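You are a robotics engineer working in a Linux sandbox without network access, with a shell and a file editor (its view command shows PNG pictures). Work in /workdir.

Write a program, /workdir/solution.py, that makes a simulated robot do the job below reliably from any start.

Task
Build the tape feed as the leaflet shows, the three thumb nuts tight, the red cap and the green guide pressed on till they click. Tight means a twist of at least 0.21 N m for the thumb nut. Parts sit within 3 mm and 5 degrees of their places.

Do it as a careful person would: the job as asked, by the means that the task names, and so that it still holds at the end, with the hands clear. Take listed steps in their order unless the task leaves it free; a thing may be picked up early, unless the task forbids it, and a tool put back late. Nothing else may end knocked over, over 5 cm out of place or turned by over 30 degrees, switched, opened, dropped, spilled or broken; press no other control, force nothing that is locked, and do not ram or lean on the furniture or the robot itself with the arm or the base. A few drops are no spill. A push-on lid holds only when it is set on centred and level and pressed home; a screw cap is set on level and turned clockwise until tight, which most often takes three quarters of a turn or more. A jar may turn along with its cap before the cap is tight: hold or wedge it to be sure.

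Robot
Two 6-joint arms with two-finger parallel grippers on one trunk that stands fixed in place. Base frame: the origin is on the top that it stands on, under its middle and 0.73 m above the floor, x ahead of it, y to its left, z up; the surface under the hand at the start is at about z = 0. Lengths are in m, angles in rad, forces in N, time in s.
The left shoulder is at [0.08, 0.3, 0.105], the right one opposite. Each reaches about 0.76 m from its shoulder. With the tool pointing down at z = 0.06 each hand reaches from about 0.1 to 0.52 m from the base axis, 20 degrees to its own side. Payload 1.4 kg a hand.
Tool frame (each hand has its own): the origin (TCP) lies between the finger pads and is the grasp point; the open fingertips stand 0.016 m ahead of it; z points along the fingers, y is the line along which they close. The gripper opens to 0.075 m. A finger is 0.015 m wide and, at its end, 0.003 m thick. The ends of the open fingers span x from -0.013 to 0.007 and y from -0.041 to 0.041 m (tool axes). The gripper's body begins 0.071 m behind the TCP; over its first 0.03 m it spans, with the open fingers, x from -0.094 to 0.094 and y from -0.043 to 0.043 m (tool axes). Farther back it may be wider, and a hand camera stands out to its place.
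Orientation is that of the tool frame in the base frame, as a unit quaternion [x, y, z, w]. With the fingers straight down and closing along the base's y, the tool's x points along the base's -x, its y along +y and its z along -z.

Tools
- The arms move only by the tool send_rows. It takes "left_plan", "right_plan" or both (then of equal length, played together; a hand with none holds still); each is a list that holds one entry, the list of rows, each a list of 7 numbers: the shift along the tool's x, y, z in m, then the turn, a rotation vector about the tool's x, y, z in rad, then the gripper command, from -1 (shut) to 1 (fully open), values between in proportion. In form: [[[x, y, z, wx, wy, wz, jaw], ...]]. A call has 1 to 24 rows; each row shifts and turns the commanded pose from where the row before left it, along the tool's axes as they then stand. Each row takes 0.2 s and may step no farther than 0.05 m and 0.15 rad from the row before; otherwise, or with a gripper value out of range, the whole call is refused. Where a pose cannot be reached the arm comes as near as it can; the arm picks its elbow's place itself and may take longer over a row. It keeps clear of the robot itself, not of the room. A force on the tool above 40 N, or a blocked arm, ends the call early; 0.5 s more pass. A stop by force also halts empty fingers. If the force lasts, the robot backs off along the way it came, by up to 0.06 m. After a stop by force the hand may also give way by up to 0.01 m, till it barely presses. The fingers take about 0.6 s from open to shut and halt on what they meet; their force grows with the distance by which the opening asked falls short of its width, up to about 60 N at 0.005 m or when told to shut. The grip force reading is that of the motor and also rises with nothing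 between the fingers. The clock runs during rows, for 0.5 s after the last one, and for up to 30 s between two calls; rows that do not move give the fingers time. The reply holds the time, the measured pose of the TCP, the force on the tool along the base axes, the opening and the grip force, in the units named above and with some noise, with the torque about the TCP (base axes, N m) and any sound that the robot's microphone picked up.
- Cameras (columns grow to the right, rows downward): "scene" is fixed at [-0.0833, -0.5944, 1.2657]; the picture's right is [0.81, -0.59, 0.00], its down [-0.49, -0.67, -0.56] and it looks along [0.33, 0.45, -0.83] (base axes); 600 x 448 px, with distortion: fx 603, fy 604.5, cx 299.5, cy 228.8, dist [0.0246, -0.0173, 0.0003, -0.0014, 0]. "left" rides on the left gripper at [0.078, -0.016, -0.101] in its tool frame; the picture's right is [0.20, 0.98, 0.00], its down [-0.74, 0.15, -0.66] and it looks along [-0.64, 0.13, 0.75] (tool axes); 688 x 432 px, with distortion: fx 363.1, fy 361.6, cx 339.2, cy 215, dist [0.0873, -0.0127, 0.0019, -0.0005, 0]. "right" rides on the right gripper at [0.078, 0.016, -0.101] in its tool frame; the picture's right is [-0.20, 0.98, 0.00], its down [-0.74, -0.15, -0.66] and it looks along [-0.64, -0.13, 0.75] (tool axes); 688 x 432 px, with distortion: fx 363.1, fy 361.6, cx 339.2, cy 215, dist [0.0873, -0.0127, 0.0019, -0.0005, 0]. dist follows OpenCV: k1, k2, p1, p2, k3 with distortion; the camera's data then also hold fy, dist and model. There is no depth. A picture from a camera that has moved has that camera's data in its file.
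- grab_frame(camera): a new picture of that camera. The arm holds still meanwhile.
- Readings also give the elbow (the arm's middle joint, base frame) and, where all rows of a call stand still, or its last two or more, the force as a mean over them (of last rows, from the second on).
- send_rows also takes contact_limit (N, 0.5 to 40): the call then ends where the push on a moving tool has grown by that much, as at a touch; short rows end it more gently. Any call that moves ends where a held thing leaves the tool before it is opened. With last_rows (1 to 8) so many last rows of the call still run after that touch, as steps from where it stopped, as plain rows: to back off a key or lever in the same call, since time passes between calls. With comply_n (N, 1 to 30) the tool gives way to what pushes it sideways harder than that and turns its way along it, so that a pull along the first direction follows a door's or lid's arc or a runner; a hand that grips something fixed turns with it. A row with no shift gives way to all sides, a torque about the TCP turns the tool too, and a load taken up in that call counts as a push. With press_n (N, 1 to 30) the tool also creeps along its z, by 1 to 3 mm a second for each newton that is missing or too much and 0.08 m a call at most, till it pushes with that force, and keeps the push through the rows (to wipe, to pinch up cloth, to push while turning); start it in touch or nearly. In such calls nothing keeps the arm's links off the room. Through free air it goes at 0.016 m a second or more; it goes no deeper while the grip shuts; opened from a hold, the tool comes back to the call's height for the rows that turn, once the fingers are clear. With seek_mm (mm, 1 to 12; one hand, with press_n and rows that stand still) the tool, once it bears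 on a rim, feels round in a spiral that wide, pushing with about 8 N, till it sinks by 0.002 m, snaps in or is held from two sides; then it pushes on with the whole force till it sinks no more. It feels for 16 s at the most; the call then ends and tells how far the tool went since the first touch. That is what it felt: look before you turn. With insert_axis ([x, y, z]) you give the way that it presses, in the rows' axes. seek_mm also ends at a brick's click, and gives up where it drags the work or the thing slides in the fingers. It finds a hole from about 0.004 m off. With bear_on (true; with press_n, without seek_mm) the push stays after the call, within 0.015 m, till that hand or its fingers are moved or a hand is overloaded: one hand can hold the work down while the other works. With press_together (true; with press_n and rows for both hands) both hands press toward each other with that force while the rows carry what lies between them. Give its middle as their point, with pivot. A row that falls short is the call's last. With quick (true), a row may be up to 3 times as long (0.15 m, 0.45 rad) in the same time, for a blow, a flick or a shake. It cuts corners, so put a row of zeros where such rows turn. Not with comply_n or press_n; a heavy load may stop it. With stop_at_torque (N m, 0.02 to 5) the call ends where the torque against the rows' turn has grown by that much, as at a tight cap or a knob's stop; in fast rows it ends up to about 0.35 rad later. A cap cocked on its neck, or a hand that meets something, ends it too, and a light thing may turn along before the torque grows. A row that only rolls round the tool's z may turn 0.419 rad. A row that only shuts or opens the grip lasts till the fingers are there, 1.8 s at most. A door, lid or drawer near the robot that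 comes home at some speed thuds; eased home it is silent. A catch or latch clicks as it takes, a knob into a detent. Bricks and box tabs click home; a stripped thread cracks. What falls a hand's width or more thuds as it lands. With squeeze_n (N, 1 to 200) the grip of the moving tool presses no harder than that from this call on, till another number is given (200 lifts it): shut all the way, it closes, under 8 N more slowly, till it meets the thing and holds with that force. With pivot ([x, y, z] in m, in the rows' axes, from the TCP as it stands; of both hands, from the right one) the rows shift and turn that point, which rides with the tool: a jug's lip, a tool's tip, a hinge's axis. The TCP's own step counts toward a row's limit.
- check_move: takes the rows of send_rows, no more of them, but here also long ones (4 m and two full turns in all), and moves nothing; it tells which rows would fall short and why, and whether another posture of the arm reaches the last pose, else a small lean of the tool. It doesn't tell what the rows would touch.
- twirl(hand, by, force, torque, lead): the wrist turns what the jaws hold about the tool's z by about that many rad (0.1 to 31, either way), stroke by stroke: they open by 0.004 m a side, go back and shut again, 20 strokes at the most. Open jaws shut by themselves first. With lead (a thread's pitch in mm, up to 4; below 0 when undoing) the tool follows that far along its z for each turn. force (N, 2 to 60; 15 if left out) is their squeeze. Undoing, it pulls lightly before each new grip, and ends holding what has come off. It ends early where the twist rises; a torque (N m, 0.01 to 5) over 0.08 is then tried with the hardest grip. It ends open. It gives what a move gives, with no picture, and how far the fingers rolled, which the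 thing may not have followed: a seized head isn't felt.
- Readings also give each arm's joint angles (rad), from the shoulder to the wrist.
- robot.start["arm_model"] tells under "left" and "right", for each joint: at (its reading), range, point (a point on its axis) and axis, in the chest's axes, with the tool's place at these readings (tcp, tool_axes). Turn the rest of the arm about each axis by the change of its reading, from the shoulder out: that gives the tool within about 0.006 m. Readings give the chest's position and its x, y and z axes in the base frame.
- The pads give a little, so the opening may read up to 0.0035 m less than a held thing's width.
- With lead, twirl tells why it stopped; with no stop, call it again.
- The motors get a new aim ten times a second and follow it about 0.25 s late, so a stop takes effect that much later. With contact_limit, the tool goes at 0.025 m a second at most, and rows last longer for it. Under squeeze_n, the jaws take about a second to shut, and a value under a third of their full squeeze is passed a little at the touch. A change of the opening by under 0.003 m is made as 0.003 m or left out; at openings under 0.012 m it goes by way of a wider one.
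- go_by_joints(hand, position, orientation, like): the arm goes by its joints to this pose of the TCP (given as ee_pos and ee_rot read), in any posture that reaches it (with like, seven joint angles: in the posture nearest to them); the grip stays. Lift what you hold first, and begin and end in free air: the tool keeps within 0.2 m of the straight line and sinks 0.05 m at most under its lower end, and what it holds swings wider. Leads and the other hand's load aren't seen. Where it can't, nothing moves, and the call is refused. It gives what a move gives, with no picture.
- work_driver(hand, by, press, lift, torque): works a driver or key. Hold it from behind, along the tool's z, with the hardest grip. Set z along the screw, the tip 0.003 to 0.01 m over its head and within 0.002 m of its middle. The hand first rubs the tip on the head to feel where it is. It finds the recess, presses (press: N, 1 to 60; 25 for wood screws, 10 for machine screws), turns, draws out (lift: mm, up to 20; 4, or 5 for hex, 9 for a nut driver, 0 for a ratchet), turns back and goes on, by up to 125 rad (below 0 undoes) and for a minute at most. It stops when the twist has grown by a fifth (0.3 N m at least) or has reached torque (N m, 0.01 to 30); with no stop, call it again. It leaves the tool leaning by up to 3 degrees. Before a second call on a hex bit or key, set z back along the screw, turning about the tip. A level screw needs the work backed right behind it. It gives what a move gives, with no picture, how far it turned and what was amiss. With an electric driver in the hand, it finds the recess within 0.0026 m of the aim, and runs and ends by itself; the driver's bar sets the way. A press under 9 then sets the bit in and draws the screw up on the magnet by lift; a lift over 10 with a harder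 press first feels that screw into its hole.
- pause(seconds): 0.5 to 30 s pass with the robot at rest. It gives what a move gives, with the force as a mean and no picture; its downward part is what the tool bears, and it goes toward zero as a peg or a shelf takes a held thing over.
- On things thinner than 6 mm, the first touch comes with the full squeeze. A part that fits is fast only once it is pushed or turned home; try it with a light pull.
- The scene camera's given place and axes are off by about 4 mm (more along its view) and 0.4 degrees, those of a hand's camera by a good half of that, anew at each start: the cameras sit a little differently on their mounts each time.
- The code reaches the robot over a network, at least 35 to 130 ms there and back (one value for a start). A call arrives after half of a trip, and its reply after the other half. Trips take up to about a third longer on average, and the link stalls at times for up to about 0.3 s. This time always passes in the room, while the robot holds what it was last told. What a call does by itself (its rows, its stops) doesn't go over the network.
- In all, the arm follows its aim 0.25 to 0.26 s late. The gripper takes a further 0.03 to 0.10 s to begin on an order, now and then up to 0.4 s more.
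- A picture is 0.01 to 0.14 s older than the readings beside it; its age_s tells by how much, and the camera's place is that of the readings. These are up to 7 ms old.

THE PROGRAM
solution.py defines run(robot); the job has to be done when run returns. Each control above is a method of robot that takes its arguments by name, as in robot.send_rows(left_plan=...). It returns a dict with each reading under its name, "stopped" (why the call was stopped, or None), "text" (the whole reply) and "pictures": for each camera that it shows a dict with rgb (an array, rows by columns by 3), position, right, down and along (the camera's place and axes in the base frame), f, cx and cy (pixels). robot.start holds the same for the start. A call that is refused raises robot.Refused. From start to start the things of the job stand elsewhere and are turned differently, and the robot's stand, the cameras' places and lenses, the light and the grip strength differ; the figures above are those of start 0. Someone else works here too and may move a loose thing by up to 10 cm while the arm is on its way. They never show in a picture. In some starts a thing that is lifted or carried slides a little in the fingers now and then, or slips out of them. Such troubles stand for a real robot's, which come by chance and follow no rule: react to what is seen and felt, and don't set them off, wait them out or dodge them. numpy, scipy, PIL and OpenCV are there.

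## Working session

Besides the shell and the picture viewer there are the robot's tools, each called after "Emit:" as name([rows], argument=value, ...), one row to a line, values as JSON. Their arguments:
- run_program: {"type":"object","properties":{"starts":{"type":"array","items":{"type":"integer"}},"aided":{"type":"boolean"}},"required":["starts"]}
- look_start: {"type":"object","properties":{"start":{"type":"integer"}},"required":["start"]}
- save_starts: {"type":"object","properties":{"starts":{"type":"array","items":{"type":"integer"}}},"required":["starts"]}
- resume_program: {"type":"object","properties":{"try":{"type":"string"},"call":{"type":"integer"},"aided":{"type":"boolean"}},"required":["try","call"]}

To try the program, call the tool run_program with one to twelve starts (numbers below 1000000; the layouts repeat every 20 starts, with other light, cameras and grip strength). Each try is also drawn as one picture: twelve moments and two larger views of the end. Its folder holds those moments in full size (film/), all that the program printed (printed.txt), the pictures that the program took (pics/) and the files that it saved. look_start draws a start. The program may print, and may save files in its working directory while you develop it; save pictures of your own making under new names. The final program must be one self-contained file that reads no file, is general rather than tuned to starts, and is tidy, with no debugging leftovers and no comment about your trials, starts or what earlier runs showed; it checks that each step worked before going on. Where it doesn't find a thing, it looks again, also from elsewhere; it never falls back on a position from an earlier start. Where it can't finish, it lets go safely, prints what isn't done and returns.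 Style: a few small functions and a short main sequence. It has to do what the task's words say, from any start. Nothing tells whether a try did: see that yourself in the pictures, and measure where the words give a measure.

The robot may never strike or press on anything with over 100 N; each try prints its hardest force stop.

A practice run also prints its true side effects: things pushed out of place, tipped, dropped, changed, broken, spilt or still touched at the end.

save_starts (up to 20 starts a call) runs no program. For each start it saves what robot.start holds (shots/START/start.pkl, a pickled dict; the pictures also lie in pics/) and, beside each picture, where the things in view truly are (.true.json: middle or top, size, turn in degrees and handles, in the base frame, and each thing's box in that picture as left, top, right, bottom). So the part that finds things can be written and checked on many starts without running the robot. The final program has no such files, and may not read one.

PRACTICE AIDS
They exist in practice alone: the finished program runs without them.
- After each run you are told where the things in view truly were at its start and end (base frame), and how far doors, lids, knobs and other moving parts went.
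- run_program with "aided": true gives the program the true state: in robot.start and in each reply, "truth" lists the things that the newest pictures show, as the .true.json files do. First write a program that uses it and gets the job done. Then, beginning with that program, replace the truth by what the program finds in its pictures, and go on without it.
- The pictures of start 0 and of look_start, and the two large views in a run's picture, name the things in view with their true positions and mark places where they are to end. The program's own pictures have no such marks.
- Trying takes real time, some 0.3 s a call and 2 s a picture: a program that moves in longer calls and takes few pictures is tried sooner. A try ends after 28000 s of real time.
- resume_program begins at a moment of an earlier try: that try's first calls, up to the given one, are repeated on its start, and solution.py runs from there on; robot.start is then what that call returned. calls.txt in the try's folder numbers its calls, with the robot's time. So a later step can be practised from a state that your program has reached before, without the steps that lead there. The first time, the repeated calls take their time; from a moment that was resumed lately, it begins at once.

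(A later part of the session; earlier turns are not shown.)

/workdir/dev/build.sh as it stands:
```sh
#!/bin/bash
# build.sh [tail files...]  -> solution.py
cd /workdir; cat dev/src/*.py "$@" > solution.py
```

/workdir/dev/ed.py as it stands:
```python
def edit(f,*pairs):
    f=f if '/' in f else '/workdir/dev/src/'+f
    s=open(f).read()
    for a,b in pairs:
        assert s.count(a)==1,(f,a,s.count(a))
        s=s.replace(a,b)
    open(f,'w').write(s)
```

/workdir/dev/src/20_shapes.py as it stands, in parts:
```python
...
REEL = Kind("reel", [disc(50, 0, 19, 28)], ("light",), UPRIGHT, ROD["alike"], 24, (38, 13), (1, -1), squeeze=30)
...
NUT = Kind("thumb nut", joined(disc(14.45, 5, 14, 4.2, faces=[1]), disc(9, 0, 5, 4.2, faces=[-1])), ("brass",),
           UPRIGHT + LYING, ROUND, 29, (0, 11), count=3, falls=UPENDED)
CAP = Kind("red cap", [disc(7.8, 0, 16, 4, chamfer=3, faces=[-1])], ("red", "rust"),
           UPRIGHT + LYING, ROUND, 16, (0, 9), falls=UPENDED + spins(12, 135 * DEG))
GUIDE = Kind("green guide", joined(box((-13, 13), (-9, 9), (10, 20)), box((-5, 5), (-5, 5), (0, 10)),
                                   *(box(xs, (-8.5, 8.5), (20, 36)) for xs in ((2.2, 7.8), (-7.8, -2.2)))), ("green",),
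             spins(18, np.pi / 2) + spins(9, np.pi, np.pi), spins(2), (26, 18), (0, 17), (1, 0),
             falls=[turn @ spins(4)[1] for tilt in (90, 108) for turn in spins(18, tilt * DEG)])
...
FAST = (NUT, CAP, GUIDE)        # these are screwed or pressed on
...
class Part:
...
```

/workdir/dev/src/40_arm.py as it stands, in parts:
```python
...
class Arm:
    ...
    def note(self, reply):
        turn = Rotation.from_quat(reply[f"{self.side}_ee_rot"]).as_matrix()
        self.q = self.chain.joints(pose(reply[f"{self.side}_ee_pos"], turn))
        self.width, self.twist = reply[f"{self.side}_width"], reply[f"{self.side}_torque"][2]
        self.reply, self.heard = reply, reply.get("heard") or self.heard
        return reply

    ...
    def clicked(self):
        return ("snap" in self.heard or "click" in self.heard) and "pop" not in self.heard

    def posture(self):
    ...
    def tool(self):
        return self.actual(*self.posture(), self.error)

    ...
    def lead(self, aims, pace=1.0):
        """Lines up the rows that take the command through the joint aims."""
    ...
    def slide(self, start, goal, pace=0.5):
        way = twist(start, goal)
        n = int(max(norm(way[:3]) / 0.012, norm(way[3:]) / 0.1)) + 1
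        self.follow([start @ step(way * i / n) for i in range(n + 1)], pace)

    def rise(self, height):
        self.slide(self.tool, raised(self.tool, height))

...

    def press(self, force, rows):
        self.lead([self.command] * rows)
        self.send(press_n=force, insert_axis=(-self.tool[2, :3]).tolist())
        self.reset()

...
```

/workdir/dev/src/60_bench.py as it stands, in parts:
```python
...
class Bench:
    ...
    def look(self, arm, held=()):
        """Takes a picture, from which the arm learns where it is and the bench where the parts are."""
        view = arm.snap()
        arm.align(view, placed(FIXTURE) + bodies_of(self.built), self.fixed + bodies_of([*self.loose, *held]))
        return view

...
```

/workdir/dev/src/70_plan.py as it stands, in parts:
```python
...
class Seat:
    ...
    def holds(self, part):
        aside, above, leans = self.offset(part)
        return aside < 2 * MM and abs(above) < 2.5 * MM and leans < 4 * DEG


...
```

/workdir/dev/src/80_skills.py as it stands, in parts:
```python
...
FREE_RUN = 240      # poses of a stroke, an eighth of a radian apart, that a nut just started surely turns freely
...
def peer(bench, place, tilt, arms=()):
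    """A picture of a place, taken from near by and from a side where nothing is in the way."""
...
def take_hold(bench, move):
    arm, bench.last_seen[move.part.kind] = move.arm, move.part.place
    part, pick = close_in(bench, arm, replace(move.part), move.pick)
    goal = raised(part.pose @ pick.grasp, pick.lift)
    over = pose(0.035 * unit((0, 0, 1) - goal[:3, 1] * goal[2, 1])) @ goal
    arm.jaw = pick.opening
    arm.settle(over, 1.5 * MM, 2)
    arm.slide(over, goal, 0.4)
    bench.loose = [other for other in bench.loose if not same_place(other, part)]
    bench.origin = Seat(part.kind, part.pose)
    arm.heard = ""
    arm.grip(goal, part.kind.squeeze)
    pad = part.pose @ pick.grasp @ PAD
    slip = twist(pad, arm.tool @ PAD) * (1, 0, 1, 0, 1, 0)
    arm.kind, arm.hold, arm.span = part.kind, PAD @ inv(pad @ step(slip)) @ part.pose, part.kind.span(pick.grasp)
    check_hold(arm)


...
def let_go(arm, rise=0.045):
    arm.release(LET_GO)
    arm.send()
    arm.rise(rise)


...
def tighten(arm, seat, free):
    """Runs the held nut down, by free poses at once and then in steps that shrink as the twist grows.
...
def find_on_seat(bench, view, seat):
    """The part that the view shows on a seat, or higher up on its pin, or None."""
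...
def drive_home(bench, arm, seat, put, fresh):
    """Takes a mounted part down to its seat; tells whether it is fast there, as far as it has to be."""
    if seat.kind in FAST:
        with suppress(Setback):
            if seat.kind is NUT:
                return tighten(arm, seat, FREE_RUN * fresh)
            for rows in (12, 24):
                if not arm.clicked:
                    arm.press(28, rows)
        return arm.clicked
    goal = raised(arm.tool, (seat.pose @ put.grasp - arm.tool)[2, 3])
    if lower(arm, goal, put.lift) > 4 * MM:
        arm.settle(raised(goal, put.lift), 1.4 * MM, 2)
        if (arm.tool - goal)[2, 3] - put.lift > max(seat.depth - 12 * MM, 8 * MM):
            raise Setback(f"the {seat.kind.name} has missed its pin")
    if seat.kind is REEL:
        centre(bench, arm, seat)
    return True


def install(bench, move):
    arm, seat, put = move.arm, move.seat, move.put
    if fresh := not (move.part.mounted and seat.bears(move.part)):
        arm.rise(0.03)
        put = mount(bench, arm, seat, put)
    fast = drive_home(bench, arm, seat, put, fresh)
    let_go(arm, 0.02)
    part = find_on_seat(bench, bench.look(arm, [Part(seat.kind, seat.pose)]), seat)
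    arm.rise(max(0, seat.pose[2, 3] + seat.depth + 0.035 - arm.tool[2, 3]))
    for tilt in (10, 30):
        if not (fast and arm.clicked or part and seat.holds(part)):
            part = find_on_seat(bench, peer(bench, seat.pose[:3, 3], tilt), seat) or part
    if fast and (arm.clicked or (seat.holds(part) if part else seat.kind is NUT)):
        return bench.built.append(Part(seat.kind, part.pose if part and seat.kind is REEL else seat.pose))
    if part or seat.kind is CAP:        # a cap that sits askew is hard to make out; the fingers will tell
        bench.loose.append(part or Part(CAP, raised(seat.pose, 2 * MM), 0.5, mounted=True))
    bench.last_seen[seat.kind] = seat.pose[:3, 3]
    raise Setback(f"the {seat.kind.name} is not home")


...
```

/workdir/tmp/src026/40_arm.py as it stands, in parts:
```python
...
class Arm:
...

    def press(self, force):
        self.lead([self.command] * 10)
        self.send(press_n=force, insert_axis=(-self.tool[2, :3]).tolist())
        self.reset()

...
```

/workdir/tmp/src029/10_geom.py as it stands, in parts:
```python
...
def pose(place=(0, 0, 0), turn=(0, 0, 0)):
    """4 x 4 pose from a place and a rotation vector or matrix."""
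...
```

```bash
cd /workdir/dev; rm -rf ../tmp/src033; cp -r src ../tmp/src033; cat trace.py | head -120; PYTHONPATH=. python3 - <<'E'
from ed import edit
edit('40_arm.py',
("""        self.reply, self.heard = reply, reply.get("heard") or self.heard
""","""        self.reply, self.heard = reply, self.heard + (reply.get("heard") or "")
"""),
("""        return ("snap" in self.heard or "click" in self.heard) and "pop" not in self.heard
""","""        \"\"\"Whether a part has been heard to go home since the last grip, and not to come off again.\"\"\"
        return max(self.heard.rfind("snap"), self.heard.rfind("click")) > self.heard.rfind("pop")
"""),
("""    def press(self, force, rows):
        self.lead([self.command] * rows)
""","""    def press(self, force):
        self.lead([self.command] * 12)
"""))
edit('80_skills.py',
("arm.slide(over, goal, 0.4)","arm.slide(over, goal, 0.25)"),
("""    \"\"\"Takes a mounted part down to its seat; tells whether it is fast there, as far as it has to be.\"\"\"
    if seat.kind in FAST:
        with suppress(Setback):
            if seat.kind is NUT:
                return tighten(arm, seat, FREE_RUN * fresh)
            for rows in (12, 24):
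                if not arm.clicked:
                    arm.press(28, rows)
        return arm.clicked
""","""    \"\"\"Takes a mounted part down to its seat; tells whether it is fast there, as far as it has to be.\"\"\"
    if seat.kind in FAST:
        with suppress(Setback):
            if seat.kind is NUT:
                return tighten(arm, seat, FREE_RUN * fresh)
            if not arm.clicked:
                arm.press(28)
        return arm.clicked
"""),
("""    let_go(arm, 0.02)
    part = find_on_seat(bench, bench.look(arm, [Part(seat.kind, seat.pose)]), seat)
    arm.rise(max(0, seat.pose[2, 3] + seat.depth + 0.035 - arm.tool[2, 3]))
    for tilt in (10, 30):
        if not (fast and arm.clicked or part and seat.holds(part)):
            part = find_on_seat(bench, peer(bench, seat.pose[:3, 3], tilt), seat) or part
    if fast and (arm.clicked or (seat.holds(part) if part else seat.kind is NUT)):
        return bench.built.append(Part(seat.kind, part.pose if part and seat.kind is REEL else seat.pose))
""","""    let_go(arm, 0.02)
    part = find_on_seat(bench, bench.look(arm, [Part(seat.kind, seat.pose)]), seat)
    arm.rise(max(0, seat.pose[2, 3] + seat.depth + 0.035 - arm.tool[2, 3]))
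    snaps = seat.kind in (CAP, GUIDE)
    for tilt in (10, 30):
        if not (snaps and arm.clicked or part and seat.holds(part)):
            part = find_on_seat(bench, peer(bench, seat.pose[:3, 3], tilt), seat) or part
    if arm.clicked if snaps else fast and (seat.holds(part) if part else seat.kind is NUT):
        return bench.built.append(Part(seat.kind, part.pose if part and seat.kind is REEL else seat.pose))
"""))
E
grep -n "FAST" src/*.py
```

```text
# ---- tracing (development only)
import io
class _P(pickle.Pickler):
    def persistent_id(s,o):
        if isinstance(o,Kind): return ('k',o.name)
        if isinstance(o,Rec): return ('r',)
        if isinstance(o,Terrain): return ('t',)
        if o is LEAFLET: return ('l',)
class _U(pickle.Unpickler):
    def find_class(s,m,n): return globals()[n] if n in('Bench','Arm','Chain','Part','Solid','Match','Seat') else super().find_class(m,n)
    def persistent_load(s,p): return {k.name:k for k in KINDS+[RUBBER]}[p[1]] if p[0]=='k' else REC if p[0]=='r' else LEAFLET if p[0]=='l' else None
def _plain(b): return dict(arms=[{**a.__dict__,'chain':a.chain.__dict__,'reply':None} for a in b.arms],working=b.arms.index(b.working),feet=b.fixed[-1][1],loose=[(p.kind,p.pose,p.score,p.mounted) for p in b.loose],built=[(p.kind,p.pose) for p in b.built])
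def _unplain(d):
    b=Bench.__new__(Bench); b.arms=[]
    for x in d['arms']:
        a=Arm.__new__(Arm); a.mishaps=[]; a.span=None; a.__dict__.update(x); a.chain=Chain.__new__(Chain); a.chain.__dict__.update(x['chain']); b.arms.append(a)
    b.origin=None; b.last_seen={}; b.vain_searches=[]; b.working=b.arms[d['working']]; b.loose=[Part(*x) for x in d['loose']]; b.built=[Part(*x) for x in d['built']]
    b.fixed=placed([LEAFLET])+placed(FEET,d['feet']); b.ground=Terrain(placed(FIXTURE+STAND)+b.fixed); return b
def dumps(o): f=io.BytesIO(); _P(f).dump(o); return f.getvalue()
def loads(b): return _U(io.BytesIO(b)).load()
W0=time.time(); STATES={}; VIEWS=[]; LOG=[]; N0=0
def say(*a): LOG.append(' '.join(map(str,a)))
def mm(v): return np.round(np.array(v)*1000,1)
def wrap(owner,name,before=None,after=None):
    f=globals()[name] if owner is None else getattr(owner,name)
    def g(*a,**k):
        if before: before(*a,**k)
        r=f(*a,**k)
        if after: after(r,*a,**k)
        return r
    globals().__setitem__(name,g) if owner is None else setattr(owner,name,g)
def _desc(m):
    def st(P,s):
        T=P@s.grasp; h=np.arctan2(-T[1,0],-T[0,0]); return 'at %s yaw %.0f lean %.0f lift %.1f op %.0f sl %.2f'%(mm(P[:2,3]).round(),h/DEG,np.arccos(-T[2,2])/DEG,s.lift*1000,s.opening*1000,m.arm.slack(m.arm.rough_joints(T)))
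    return '%s cost %.1f %s %s | %s %s'%(m.part.kind.name,m.cost,m.arm.side,st(m.part.pose,m.pick),st(m.seat.pose,m.put),'' if m.seat.depth else 'SPARE')
WALL=2400
class TimeUp(Exception): pass
def _fetch(b,m):
    BENCH[0]=b
    STATES[REC.n]=dumps(_plain(b)); say('#%d t%.0f wall%.0f'%(REC.n,b.working.reply['t'],time.time()-W0),_desc(m),'MOUNTED' if m.part.mounted else ''); m.was=m.part.pose
def _closed(r,b,arm,part,pick): say('  close: moved',mm(r[0].place-part.place),'score %.2f lift %.1f op %.0f'%(r[0].score,r[1].lift*1000,r[1].opening*1000),truth_off(r[0]))
wrap(None,'close_in',None,_closed)
wrap(None,'take_hold',_fetch,lambda r,b,m: say('  #%d gripped: w %.1f'%(REC.n,m.arm.width*1000),'hold-nominal',mm(twist(inv(m.pick.grasp),m.arm.hold)[:3])))
def _late(*a,**k):
    if time.time()-W0>WALL: raise TimeUp()
wrap(None,'travel',_late)
TRUE={'spacer':'brass spacer','platter':'reel platter','reel':'small tape reel','cover':'reel cover','sleeve':'pillar sleeve','bridge':'roller bridge','red cap':'oil cap','green guide':'tape guide'}
BENCH=[None]
def truth_off(part):
    """estimate minus truth (mm), true tilt"""
    T=next((r.get('truth') for n,k,r in REC.log[::-1] if n=='grab_frame'),None)
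    if not T or BENCH[0] is None: return ''
    f0=np.r_[np.round((inv(BENCH[0].arms[0].base)[:2,3]-(.035,.045))/.05)*.05+(.035,.045),0]
    c=[t for t in T if t['name']==TRUE.get(part.kind.name,part.kind.name)]
    if not c: return 'true?'
    t=min(c,key=lambda t:norm(t['centre']-f0-part.place)); return 'est-true %s tilt %.0f/%d'%(mm(part.place-t['centre']+f0),lean(part.pose)/DEG,t['tilt'])
def _look(v,b,arm,held=()):
    VIEWS.append(dumps(dict(n=REC.n,side=arm.side,tool=v.tool,camera=v.camera,read=np.array(next(r for n,k,r in REC.log[::-1] if n=='grab_frame')['pictures'][arm.side]['position']),width=v.width,posture=v.posture,gain=arm.gain,loose=[(p.kind,p.pose) for p in b.loose],built=[(p.kind,p.pose) for p in b.built],held=[(p.kind,p.pose) for p in held])))
wrap(Bench,'look',None,_look)
wrap(Arm,'align',None,lambda m,arm,v,*a: REC.n>31 and say('  #%d align'%REC.n,mm(m.shift),'sup %.2f len %.0f'%(m.support,m.length)))
def _hand(r,b,arm):
    h,sup=r; d=loads(VIEWS.pop()); p=Part(arm.kind,d['tool']@h); VIEWS.append(dumps({**d,'held':[(arm.kind,p.pose)]}))
    D=inv(PAD)@h@inv(arm.hold)@PAD; w=twist(EYE,D); say('     in hand',mm(w[:3]),np.round(w[3:]/DEG,1),'sup %.2f'%sup,truth_off(p))
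wrap(None,'spot_in_hand',None,_hand)
wrap(Arm,'settle',lambda arm,*a:setattr(arm,'n0',REC.n),lambda r,arm,g,*a: say('     settle x%d'%(REC.n-arm.n0),mm((arm.tool-g)[:3,3]),'bias',mm(arm.bias)))
wrap(None,'lower',None,lambda r,arm,g,lo: say('  #%d lower to %.1f'%(REC.n,lo*1000),mm((arm.tool-raised(g,lo))[:3,3]),'F',arm.reply[arm.side+'_wrist_force'],'w %.1f'%(arm.width*1000)))
wrap(None,'enter',lambda arm,*a:setattr(arm,'n1',REC.n),lambda r,arm,s,g,*a: say('  #%d SPIRAL'%REC.n,r,mm((arm.tool-raised(g,s.depth))[:3,3])) if REC.n>arm.n1+1 else None)
wrap(None,'start_thread',None,lambda r,*a: say('  #%d thread'%REC.n,r))
wrap(None,'tighten',lambda arm,*a:setattr(arm,'n2',len(REC.log)),lambda r,arm,*a: say('  #%d tight'%REC.n,r,[x[2][arm.side+'_torque'][2] for x in REC.log[arm.n2:] if x[2][arm.side+'_width']<.031]))
wrap(None,'peer',lambda b,p,t,*a: say('  #%d PEER'%REC.n,mm(p),t))
wrap(None,'find_on_seat',None,lambda p,b,v,s: say('  #%d seat'%REC.n,*(('NONE',) if not p else (mm(p.place-s.pose[:3,3]),'lean %.1f sup %.2f'%(lean(p.pose)/DEG,p.score),truth_off(p)))))
wrap(Arm,'press',lambda arm,*a,**k:setattr(arm,'t0',arm.tool),lambda r,arm,*a,**k: say('  #%d press'%REC.n,a,k,r,mm((arm.tool-arm.t0)[:3,3]),'F',arm.reply[arm.side+'_wrist_force']))
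_print=print
def print(*a,**k):
    say(*a)
    if not str(a[0]).startswith('   #'): _print(*a,**k)
_run=run
def run(robot):
    global REC; REC=robot=Rec(robot); t0=time.process_time()
    try:
        if RESUME:
            st=pickle.load(open(RESUME[0]+'/states.pkl','rb')); REC.n=RESUME[1]; b=_unplain(loads(st[RESUME[1]]))
            r=robot._r.pause(seconds=0.5) if 'left_ee_pos' not in robot.start else robot.start
            REC.n+=r is not robot.start
            for a in b.arms: a.note(r)
            resumed(b)
        else: _run(robot)
    except TimeUp: print('WALL LIMIT')
    finally:
        robot.save(); pickle.dump(STATES,open('states.pkl','wb')); pickle.dump(VIEWS,open('views.pkl','wb')); say('cpu %.0f wall %.0f'%(time.process_time()-t0,time.time()-W0)); open('log.txt','w').write('\n'.join(LOG)+'\n')
def resumed(b):
    global Bench
    B=Bench; Bench=lambda r:b
    try: _run(REC)
    finally: Bench=B
RESUME=None
src/20_shapes.py:104:FAST = (NUT, CAP, GUIDE)        # these are screwed or pressed on
src/80_skills.py:173:    low, short = seat.depth - 7 * MM, 2.5 * MM if seat.kind not in FAST else 4 * MM
src/80_skills.py:265:    if seat.kind in FAST:
```

```bash
cd /workdir; cat dev/src/00_head.py dev/src/10_geom.py dev/src/20_shapes.py
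```

```text
"""Builds the tape feed with two arms, guided by the hand cameras."""
import itertools
from contextlib import suppress
from copy import deepcopy
from dataclasses import dataclass, replace

import cv2
import numpy as np
from numpy.linalg import norm
from scipy.optimize import least_squares
from scipy.spatial import ConvexHull
from scipy.spatial.transform import Rotation

# ---------------------------------------------------------------- poses and solids

MM = 0.001
DEG = np.pi / 180
EYE = np.eye(4)


def pose(place=(0, 0, 0), turn=(0, 0, 0)):
    """4 x 4 pose from a place and a rotation vector or matrix."""
    out = np.eye(4)
    turn = np.asarray(turn, float)
    out[:3, :3] = turn if turn.ndim == 2 else cv2.Rodrigues(turn)[0]
    out[:3, 3] = place
    return out


def inv(a):
    return pose(-a[:3, 3] @ a[:3, :3], a[:3, :3].T)


def step(twist):
    return pose(twist[:3], twist[3:])


def twist(a, b):
    """Shift and turn, in the axes of a, that lead from a to b."""
    d = inv(a) @ b
    return np.r_[d[:3, 3], Rotation.from_matrix(d[:3, :3]).as_rotvec()]


def unit(vectors):
    return vectors / (norm(vectors, axis=-1, keepdims=True) + 1e-12)


def carry(a, points):
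    return points @ a[:3, :3].T + a[:3, 3]


def raised(a, height):
    return pose((0, 0, height)) @ a


def pointing(place, yaw, tilt):
    """Tool pose with the fingers down, swung by tilt towards the heading yaw."""
    return pose(place, (0, 0, yaw)) @ pose(turn=(0, np.pi - tilt, 0))


def lean(a):
    """Angle between the z axis of a pose and the vertical."""
    return np.arccos(np.clip(a[2, 2], -1, 1))


class Solid:
    """Convex body given by its corners in mm, with sample points along its edges."""

    def __init__(self, corners, holes=(), rounded=False, bore=0):
        self.corners, self.bore, self.hue = np.array(corners, float) * MM, bore * MM, (np.nan, np.nan)
        hull = ConvexHull(self.corners)
        self.planes = np.unique(hull.equations.round(7), axis=0)
        self.middle = (self.corners.min(0) + self.corners.max(0)) / 2
        self.radius = norm(self.corners - self.middle, axis=1).max()
        rows = []
        for i, others in enumerate(hull.neighbors):
            for k, j in enumerate(others):
                one, two = hull.equations[[i, j], :3]
                if i < j and one @ two < 0.9999:
                    a, b = self.corners[np.delete(hull.simplices[i], k)]
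                    n = int(np.ceil(norm(b - a) / max(2 * MM, self.radius / 50)))
                    crease = one @ two < 0.5 and not rounded
                    rows += [np.r_[a + (b - a) * (m + 0.5) / n, (b - a) / n, one, two, crease] for m in range(n)]
        for x, y, z, radius, side in holes:
            rim = np.array(circle(radius, z, (x, y))) * MM
            rows += [np.r_[(a + b) / 2, b - a, 0, 0, side, 0, 0, side, 1]
                     for a, b in zip(rim, np.roll(rim, 1, 0))]
        self.edges = np.array(rows)

    def outline(self, eye):
        """Rows (point, piece of edge) of the contours and creases that face the eye."""
        ray = eye - self.edges[:, :3]
        one = (ray * self.edges[:, 6:9]).sum(1) > 0
        two = (ray * self.edges[:, 9:12]).sum(1) > 0
        return self.edges[(one != two) | (one & (self.edges[:, 12] > 0)), :6]

    def distance(self, points):
        return (points @ self.planes[:, :3].T + self.planes[:, 3]).max(1)

    def skin(self, spacing):
        """Points all over the surface."""
        low, high = self.corners.min(0), self.corners.max(0)
        grid = np.array(list(itertools.product(*(np.arange(a, b + spacing, spacing) for a, b in zip(low, high)))))
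        sides = grid @ self.planes[:, :3].T + self.planes[:, 3]
        grid = (grid - sides.max(1)[:, None] * self.planes[sides.argmax(1), :3])[np.abs(sides.max(1)) < spacing / 2]
        points = np.vstack([self.corners, self.edges[:, :3], grid[self.distance(grid) < 1e-6]])
        return points[np.unique(np.rint(points / spacing * 1.5), axis=0, return_index=True)[1]]

    def hides(self, points, eye, margin):
        """Which points lie behind the solid, grown by margin, as seen from the eye."""
        a = points @ self.planes[:, :3].T + self.planes[:, 3] - margin
        b = self.planes[:, :3] @ eye + self.planes[:, 3] - margin
        cut = a / np.where(a == b, 1e-12, a - b)
        enters = np.where(a > 0, np.where(b > 0, np.inf, cut), 0).max(1)
        return enters < np.where((a <= 0) & (b > 0), cut, 1).min(1)


def circle(radius, z, at=(0, 0), sides=40):
    angles = np.arange(sides) * 2 * np.pi / sides
    radius /= np.cos(np.pi / sides)
    return [(at[0] + radius * np.cos(a), at[1] + radius * np.sin(a), z) for a in angles]


def disc(radius, foot, top, bore=0, chamfer=0, at=(0, 0), faces=(1, -1)):
    rims = circle(radius, foot, at) + circle(radius - chamfer, top, at)
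    if chamfer:
        rims += circle(radius, top - chamfer, at)
    return Solid(rims, [(*at, top if s > 0 else foot, bore, s) for s in faces if bore], bore=bore)


def box(xs, ys, zs, holes=()):
    return Solid(list(itertools.product(xs, ys, zs)), holes)


def joined(*solids):
    """Solids of one colour, without the edges along which they meet."""
    for solid, other in itertools.permutations(solids, 2):
        solid.edges = solid.edges[other.distance(solid.edges[:, :3]) > 0.1 * MM]
    return list(solids)


def placed(solids, where=EYE):
    return [(solid, where) for solid in solids]


class Terrain:
    """Height map, in cells of 1 mm, of some bodies and of another terrain under them."""
    HALF = np.array([500, 750])

    def __init__(self, bodies, under=None):
        self.maps = {0: under.maps[0].copy() if under else np.zeros(2 * self.HALF, np.float32)}
        for solid, where in bodies:
            corners = self.cells(carry(where, solid.corners))
            window = tuple(slice(a, b + 1) for a, b in zip(corners.min(0), corners.max(0)))
            points = (np.moveaxis(np.mgrid[window], 0, -1) - self.HALF) * MM
            planes = solid.planes @ inv(where)
            up = planes[:, 2] > -1e-6
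            levels = -(points @ planes[:, :2].T + planes[:, 3]) / np.where(up, np.maximum(planes[:, 2], 1e-6), planes[:, 2])
            top, foot = levels[..., up].min(2), levels[..., ~up].max(2)
            solid_there = (top > foot) & (norm(carry(inv(where), np.dstack([points, top]))[..., :2], axis=2) >= solid.bore)
            self.maps[0][window] = np.maximum(self.maps[0][window], top * solid_there)

    def cells(self, points):
        return np.clip(np.rint(points[..., :2] / MM).astype(int) + self.HALF, 0, 2 * self.HALF - 1)

    def height(self, points, margin=0):
        """The greatest height within margin mm of each point."""
        if margin not in self.maps:
            self.maps[margin] = cv2.dilate(self.maps[0], cv2.getStructuringElement(cv2.MORPH_ELLIPSE, (2 * margin + 1,) * 2))
        cells = self.cells(points)
        return self.maps[margin][cells[..., 0], cells[..., 1]]

    def headroom(self, points, margin=0):
        """How far the points may sink before they touch."""
        return (points[:, 2] - self.height(points, margin)).min()



# ---------------------------------------------------------------- the work and the hand, in mm

# Colours as log(red / green), log(blue / green) and log brightness against the wood.
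PAINTS = {"wood": (0.13, -0.25, 0), "table": (-0.23, -0.15, -0.42), "plate": (-0.07, 0.07, -0.47),
          "light": (0, 0, 0.3), "black": (0, 0.03, -1.0), "blue": (-0.45, 0.47, -0.5), "brass": (0.23, -0.95, -0.4),
          "brown": (0.47, -0.35, -0.75), "rust": (0.8, -0.36, -0.8), "red": (0.98, -0.02, -0.5), "green": (-0.46, -0.34, -0.4)}
SHADED = {"wood": (0.19, -0.33, -0.7), "table": (-0.26, -0.18, -0.9), "green": (-0.46, -0.48, -0.95), "light": (0, -0.06, -0.2)}

# All poses are given in the frame of the base plate, which lies on the table under the plate's middle.
DECK = 21
TABLE = box((-230, 330), (-590, 590), (-20, 0))
BOARD = box((-84.5, 190), (-470, 470), (0, 9.2))
PLATE = box((-64.8, 64.8), (-171.5, 171.5), (9.2, DECK))
BOARD.hue, PLATE.hue = PAINTS["wood"][:2], PAINTS["plate"][:2]
SOCKET = box((-10.3, 10.3), (-162.3, -141.7), (DECK, 32.6))
PINS = {"spindle": (0, 108, 80.3), "far pillar": (0, 22, 77), "near pillar": (0, -118, 77),
        "far pin": (11, -13, 69.9), "middle pin": (-11, -48, 75.8), "near pin": (11, -83, 69.9)}
FIXTURE = [BOARD, PLATE, SOCKET, *(disc(3.97, DECK, z, chamfer=1.3, at=(x, y)) for x, y, z in PINS.values())]
STAND = [box((50, 186), (-410, -220), (9.2, 15)), *(box((52, 118), (y - 4, y + 4), (15, 25)) for y in (-260, -370)),
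         *(disc(3.5, 15, 33, at=(160, y)) for y in (-255, -315))]
LEAFLET = Solid([(x, y, z) for x, z in ((199, 0), (348, 272), (400, 0)) for y in (-211, 211)])
# In the robot's own frame: the camera's pole and the feet of the arms.
FEET = [disc(55, 0, 500), *(solid for y in (-300, 300) for solid in
                            (box((10, 110), (y - 115, y + 115), (0, 10)), disc(40, 0, 350, at=(60, y))))]

# Cross sections of a finger in the tool's frame: z, back and front x, inner and outer y.
SECTIONS = [(16, -1.9, 6.1, 0, 2.5), (14, -7.1, 6.1, 0, 3.2), (-11.3, -29.4, 6.1, 0.8, 7.6),
            (-53.2, -67.7, 6.1, 3.9, 25.1), (-58, -100, 8, 3, 29), (-75, -100, 8, 3, 29)]
FINGERS = {side: joined(*(Solid([(x, side * y, z) for z, *rest in pair for x in rest[:2] for y in rest[2:]], rounded=True)
                          for pair in zip(SECTIONS, SECTIONS[1:]))) for side in (1, -1)}
PALM = [box((-94, 10), (-50, 50), (-101, -71)), disc(34, -210, -101, at=(-44, 0)),
        Solid([(x, y, z) for x, z in ((-10, -101), (-10, -150), (87, -92), (101, -108), (75, -140)) for y in (-35, 35)])]
WRIST = box((-140, -44), (-32, 32), (-200, -132))       # the motor there does not roll with the hand
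PAD = pose((0, 0, 0.01))


def fingers(width, tool=EYE, sections=5):
    return [(solid, tool @ pose((0, side * width / 2, 0))) for side in (1, -1) for solid in FINGERS[side][:sections]]


def spins(count, tilt=0.0, span=2 * np.pi):
    return [pose(turn=(0, 0, yaw)) @ pose(turn=(tilt, 0, 0)) for yaw in np.arange(count) * span / count]


@dataclass(eq=False)
class Kind:
    """A sort of part. Its solids stand on z = 0; a part's pose is that of its middle."""
    name: str
    solids: list
    paints: tuple       # its colours, the main one first
    rests: list         # the attitudes in which it can be set down on level ground, the handiest first
    alike: list         # turns that leave it the same
    width: object       # between the fingers, in mm; along x and along y where these differ
    pinch: tuple        # x and z of the point between the pads, in mm
    sides: tuple = (1,)     # quarter turns of the hand about the part; at 1 and -1 the pads close along x
    count: int = 1
    squeeze: float = 55     # N
    falls: list = ()        # other attitudes in which it may land

    def __post_init__(self):
        self.height = max(solid.corners[:, 2].max() for solid in self.solids)
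        self.foot = pose((0, 0, -self.height / 2))
        for solid in self.solids[:2] if len(self.paints) > 1 else self.solids:
            solid.hue = PAINTS[self.paints[0]][:2]
        self.skin = carry(self.foot, np.vstack([solid.skin(max(3 * MM, solid.radius / 12)) for solid in self.solids]))
        self.radius = norm(self.skin, axis=1).max()
        self.alike, self.attitudes = np.array(self.alike), [*self.rests, *self.falls]
        pinch = np.array([self.pinch[0], 0, self.pinch[1]]) * MM
        self.grasps = {(side, n): self.foot @ pointing(pinch, side * np.pi / 2, n * 7.5 * DEG) @ inv(PAD)
                       for side in self.sides for n in range(-20, 21)}

    def span(self, grasp):
        """The part's width between the fingers of a tool that has this pose in the part's frame."""
        return np.resize(self.width, 2)[np.abs(grasp[:2, 1]).argmax()] * MM


UPRIGHT, UPENDED, LYING = [EYE], spins(1, np.pi), spins(12, np.pi / 2)
ROUND = spins(24)
ROD = dict(rests=UPRIGHT + LYING[:6], alike=ROUND + spins(24, np.pi))
ROLLER_SOLIDS = [disc(14.95, 24, 26, 4.45, faces=[1]), disc(14.95, 0, 2, 4.45, faces=[-1]), disc(12.45, 2, 24)]
ROLLER_SOLIDS[2].edges = joined(*map(deepcopy, ROLLER_SOLIDS))[2].edges

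SPACER = Kind("spacer", [disc(8.88, 0, 10, 4.45)], ("brass",), **ROD, width=18, pinch=(0, 8), count=3)
RING = Kind("brake ring", [disc(19, 0, 10, 4.45)], ("brown",), **ROD, width=38, pinch=(0, 8), squeeze=30)
PLATTER = Kind("platter", joined(disc(7.8, 3, 19, 4.45, faces=[1]), disc(58, 0, 3)), ("light",), UPRIGHT, ROUND, 16, (0, 12))
REEL = Kind("reel", [disc(50, 0, 19, 28)], ("light",), UPRIGHT, ROD["alike"], 24, (38, 13), (1, -1), squeeze=30)
COVER = Kind("cover", joined(disc(12.9, 15, 29, 4.2, faces=[1]), disc(52, 12.5, 15), disc(24, 0, 12.5)), ("blue",),
             UPRIGHT, ROUND, 26, (0, 23.5))
ROLLER = Kind("guide roller", ROLLER_SOLIDS, ("light", "rust"), **ROD, width=30, pinch=(0, 23), count=2)
RUBBER = replace(ROLLER, name="rubber roller", count=1)
SLEEVE = Kind("sleeve", [disc(7.9, 0, 38, 4.45)], ("black",), **ROD, width=16, pinch=(0, 30), count=2)
BRIDGE = Kind("bridge", [box((-22, 22), (-84, 84), (0, 8), [(x, y + 48, 8, 4.5, 1) for x, y, _ in list(PINS.values())[1:]])],
              ("light",), spins(24), UPRIGHT, 44, (0, 7.5), (1, -1))
NUT = Kind("thumb nut", joined(disc(14.45, 5, 14, 4.2, faces=[1]), disc(9, 0, 5, 4.2, faces=[-1])), ("brass",),
           UPRIGHT + LYING, ROUND, 29, (0, 11), count=3, falls=UPENDED)
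CAP = Kind("red cap", [disc(7.8, 0, 16, 4, chamfer=3, faces=[-1])], ("red", "rust"),
           UPRIGHT + LYING, ROUND, 16, (0, 9), falls=UPENDED + spins(12, 135 * DEG))
GUIDE = Kind("green guide", joined(box((-13, 13), (-9, 9), (10, 20)), box((-5, 5), (-5, 5), (0, 10)),
                                   *(box(xs, (-8.5, 8.5), (20, 36)) for xs in ((2.2, 7.8), (-7.8, -2.2)))), ("green",),
             spins(18, np.pi / 2) + spins(9, np.pi, np.pi), spins(2), (26, 18), (0, 17), (1, 0),
             falls=[turn @ spins(4)[1] for tilt in (90, 108) for turn in spins(18, tilt * DEG)])
KINDS = [PLATTER, BRIDGE, REEL, ROLLER, COVER, RING, NUT, SPACER, CAP, GUIDE, SLEEVE]
FAST = (NUT, CAP, GUIDE)        # these are screwed or pressed on


@dataclass(eq=False)
class Part:
    kind: Kind
    pose: np.ndarray
    score: float = 0
    mounted: bool = False       # on its pin or in its socket, but not yet home

    @property
    def bodies(self):
        return placed(self.kind.solids, self.pose @ self.kind.foot)

    @property
    def place(self):
        return self.pose[:3, 3]
```

```bash
cd /workdir; cat dev/src/30_vision.py dev/src/50_find.py
```

```text
# ---------------------------------------------------------------- pictures


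class View:
    """A picture, the pose of its camera, and the solids of the hand that took it."""

    def __init__(self, picture, gain=1):
        axes = np.array([picture[k] for k in ("right", "down", "along")]).T
        self.camera = pose(picture["position"], Rotation.from_matrix(axes).as_matrix())
        self.focal = np.array([picture["f"], picture.get("fy", picture["f"])])
        self.centre = np.array([picture["cx"], picture["cy"]])
        self.dist = np.array(picture.get("dist", np.zeros(5)), float)
        self.rgb = cv2.GaussianBlur(np.float32(picture["rgb"] * gain), (0, 0), 0.6)
        self.size = np.array(self.rgb.shape[1::-1]) * (1, 0.8)       # below that the palm hides all
        self.hand = []

    def project(self, points):
        x, y, z = np.moveaxis(carry(inv(self.camera), points), -1, 0)
        x, y = x / np.maximum(z, 1e-3), y / np.maximum(z, 1e-3)
        k1, k2, p1, p2, k3 = self.dist
        r = np.minimum(x * x + y * y, 3)
        bulge = 1 + r * (k1 + r * (k2 + r * k3))
        bent = [x * bulge + 2 * p1 * x * y + p2 * (r + 2 * x * x),
                y * bulge + 2 * p2 * x * y + p1 * (r + 2 * y * y)]
        return np.stack(bent, -1) * self.focal + self.centre

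    def cast(self, pixels, height):
        """The points at that height which the pixels show."""
        flat = (np.reshape(pixels, (-1, 1, 2)) - self.centre) / self.focal
        flat = cv2.undistortPoints(flat, np.eye(3), self.dist)[:, 0]
        rays = np.c_[flat, np.ones(len(flat))] @ self.camera[:3, :3].T
        return self.camera[:3, 3] + rays * (height - self.camera[2, 3]) / np.minimum(rays[:, 2:], -1e-3)

    def sample(self, pixels):
        return cv2.remap(self.rgb, np.float32(pixels), None, cv2.INTER_LINEAR, borderMode=cv2.BORDER_REPLICATE)

    def grid(self, stride):
        """Evenly spread pixels that the hand does not cover."""
        pixels = np.mgrid[4:self.size[0]:stride, 4:self.size[1]:stride].reshape(2, -1).T
        return pixels[self.sees(self.cast(pixels, 0))]

    def sees(self, points, bodies=()):
        """Which points are in the picture and hidden neither by the hand nor by the bodies."""
        eye = self.camera[:3, 3]
        pixels = self.project(points)
        seen = ((pixels > 3) & (pixels < self.size - 4)).all(1) & ((points - eye) @ self.camera[:3, 2] > 0.02)
        rays = (points - eye) / norm(points - eye, axis=1)[:, None]
        for margin, group in ((0.7 * MM, self.hand), (-0.2 * MM, bodies)):
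            for solid, where in group:
                near = seen & (norm(np.cross(carry(where, solid.middle) - eye, rays), axis=1) < solid.radius + MM)
                if near.any():
                    back = inv(where)
                    seen[near] = ~solid.hides(carry(back, points[near]), carry(back, eye), margin)
        return seen

    def outline(self, bodies, blockers=()):
        """Points on the visible edges of the bodies, the piece of edge that each stands for, and its hue."""
        rows = []
        for solid, where in bodies:
            edges = solid.outline(carry(inv(where), self.camera[:3, 3]))
            rows.append(np.c_[carry(where, edges[:, :3]), edges[:, 3:] @ where[:3, :3].T,
                              np.tile(solid.hue, (len(edges), 1))])
        rows = np.vstack(rows)
        rows = rows[self.sees(rows[:, :3], [*bodies, *blockers])]
        return rows[:, :3], rows[:, 3:6], rows[:, 6:]

    def edges(self, points, pieces, hues, reach):
        """For each point: the edge's normal, its length, and the offset and contrast of the picture's edge."""
        pixels = self.project(points)
        along = self.project(points + pieces / 2) - self.project(points - pieces / 2)
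        length = norm(along, axis=1) + 1e-9
        along /= length[:, None]
        normal = along[:, ::-1] * (1, -1)
        offsets = np.arange(-reach - 1.5, reach + 1.6, 0.5)
        line = pixels[:, None] + offsets[:, None] * normal[:, None]
        colour = sum(self.sample(line + s * along[:, None]) for s in (-1, 0, 1)) / 765
        logs = np.log(colour + 0.012)
        leeway = np.maximum(0.2, 0.06 + 0.5 * norm(hues, axis=1))[:, None]
        strange = norm(logs[..., ::2] - logs[..., 1:2] - hues[:, None], axis=2) / leeway
        belongs = np.nan_to_num(np.exp(-np.minimum(strange[:, 6:], strange[:, :-6]) ** 4), nan=1)
        colour = 2 * colour - colour.mean(2, keepdims=True)
        slope = norm(colour[:, 4:] - colour[:, :-4], axis=2)
        before, at, after, offsets = slope[:, :-2], slope[:, 1:-1], slope[:, 2:], offsets[3:-3]
        peaks = belongs * at * (at > before) * (at >= after) * np.exp(-0.5 * (offsets / reach) ** 2)
        best = np.arange(len(points)), peaks.argmax(1)
        shift = (before - after)[best] / np.minimum((before + after - 2 * at)[best], -1e-9) / 4
        contrast = peaks[best] / (colour.mean((1, 2)) + 0.1)
        bleed = 0.35 * np.tanh((logs[:, 6:] - logs[:, :-6]).mean(2)[best] / 2)       # light spills into the dark side
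        return normal, np.minimum(length, 4), offsets[best[1]] + np.clip(shift, -0.3, 0.3) + bleed, contrast


@dataclass
class Match:
    shift: np.ndarray       # twist in the frame of the fit
    spread: np.ndarray      # its covariance
    support: float          # share of the visible outline that lies on an edge
    length: float           # length of the visible outline in pixels


def fit(bodies, frame, spread, view, blockers=(), reach=6, shift=np.zeros(6)):
    """Shifts the bodies, by a twist in frame with that prior covariance, onto the edges in the view."""
    prior = np.linalg.inv(spread)
    for reach in (*np.geomspace(reach, 2, 3 + (reach > 10)).round(), 2):
        moved = frame @ step(shift)
        points, pieces, hues = view.outline([(solid, moved @ inv(frame) @ where) for solid, where in bodies], blockers)
        if not len(points):
            return Match(np.zeros(6), spread, 0, 0)
        normal, length, offset, contrast = view.edges(points, pieces, hues, reach)
        local, pixels = carry(inv(moved), points), view.project(points)
        slopes = np.array([((view.project(carry(moved @ step(d), local)) - pixels) * normal).sum(1) / 1e-5
                           for d in np.eye(6) * 1e-5]).T
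        trust = length * np.clip(contrast / 0.3 - 0.15, 0, 1) / 6
        trust *= min(1, 60 / (trust.sum() + 1e-9))
        change = np.zeros(6)
        for scale in np.geomspace(reach, 0.3 * reach, 5):
            weight = trust / (1 + ((offset - slopes @ change) / scale) ** 2) ** 2
            normal = slopes.T @ (slopes * weight[:, None]) + prior
            change = np.linalg.solve(normal, slopes.T @ (weight * offset) - prior @ shift)
        shift = twist(frame, moved @ step(change))
    hits = (np.abs(offset - slopes @ change) < 1) * np.clip(contrast / 0.12 - 0.4, 0, 1)
    return Match(shift, np.linalg.inv(normal), hits @ length / length.sum(), length.sum())


def spread_of(mm, degrees):
    return np.diag(np.r_[np.broadcast_to(mm, 3) * MM, np.broadcast_to(degrees, 3) * DEG] ** 2)


# ---------------------------------------------------------------- finding the things


def find_fixture(views):
    """The fixture's pose and a rough correction of each arm's tool, from where the views show wood."""
    arms = list(dict.fromkeys(view.arm for view in views))
    pixels = [view.grid(14) for view in views]
    colours = [view.sample(grid[None])[0] + 1 for view, grid in zip(views, pixels)]
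    wood = np.clip(np.log(np.vstack(colours)) @ (4, 0, -4) - 0.4, 0, 1)
    scale = np.r_[0.1, 0.2, 0.2, [0.015] * 3, [0.06] * 3, [0.015] * 3, [0.06] * 3]

    def misfit(x, blur):
        shifts = dict(zip(arms, x[3:].reshape(2, 6)))
        for view in views:
            view.camera = inv(pose((*x[:2], 0), (0, 0, x[2]))) @ view.tool @ step(shifts[view.arm]) @ view.arm.mount
        points = np.vstack([view.cast(grid, 0.013) for view, grid in zip(views, pixels)])
        board, plate = (np.tanh(np.maximum(s.corners.min(0) - points, points - s.corners.max(0))[:, :2].max(1) / blur)
                        for s in (BOARD, PLATE))
        return np.r_[(plate - board) / 2 - wood, x[2:] / scale[2:]]

    starts = [np.r_[x, y, yaw, np.zeros(12)] for x in (0.25, 0.31, 0.37) for y in np.arange(-0.25, 0.3, 0.05)
              for yaw in (-0.2, 0, 0.2)]
    x = min(starts, key=lambda x: norm(misfit(x, 0.03)))
    for blur in (0.025, 0.01, 0.004):
        x = least_squares(misfit, x, x_scale=scale, args=[blur], ftol=1e-3).x
    return pose((*x[:2], 0), (0, 0, x[2])), dict(zip(arms, x[3:].reshape(2, 6)))


def calibrate(views):
    """Finds the fixture and lets each arm learn its errors from the views."""
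    fixture, guesses = find_fixture(views)
    for view in views:
        view.arm.base = inv(fixture)
        view.arm.aim(view)
    views = sorted(views, key=lambda view: -len(view.outline(placed([PLATE]))[0]))
    for arm, guess in guesses.items():
        own = [view for view in views if view.arm is arm]
        arm.learn(own[0], lambda spread: Match(twist(step(guess), EYE), spread_of(5, 1), 1, 0))
        for doubt in (arm.doubt, arm.doubt):
            arm.doubt = doubt
            for view in own:
                arm.align(view, placed(FIXTURE), placed([LEAFLET]))
    return fixture
```

```bash
cd /workdir; cat tmp/tail_full.py; dev/build.sh dev/dbg.py dev/trace.py tmp/tail_full.py; python3 dev/smoke.py 027_start80 60 2>&1 | tail -5
```

```text
WALL=2700
Trying anew: the spacer does not lie as expected.
  #44 PEER [100.2 -29.2   9.2] 0
  #47 align [-0.3 -0.5 -0.1  0.6 -0.3  0.2] sup 0.04 len 1489
  #47 PEER [153.4 104.1  14.2] 0
  #50 align [-2.2  0.8 -0.2 -1.4 
```

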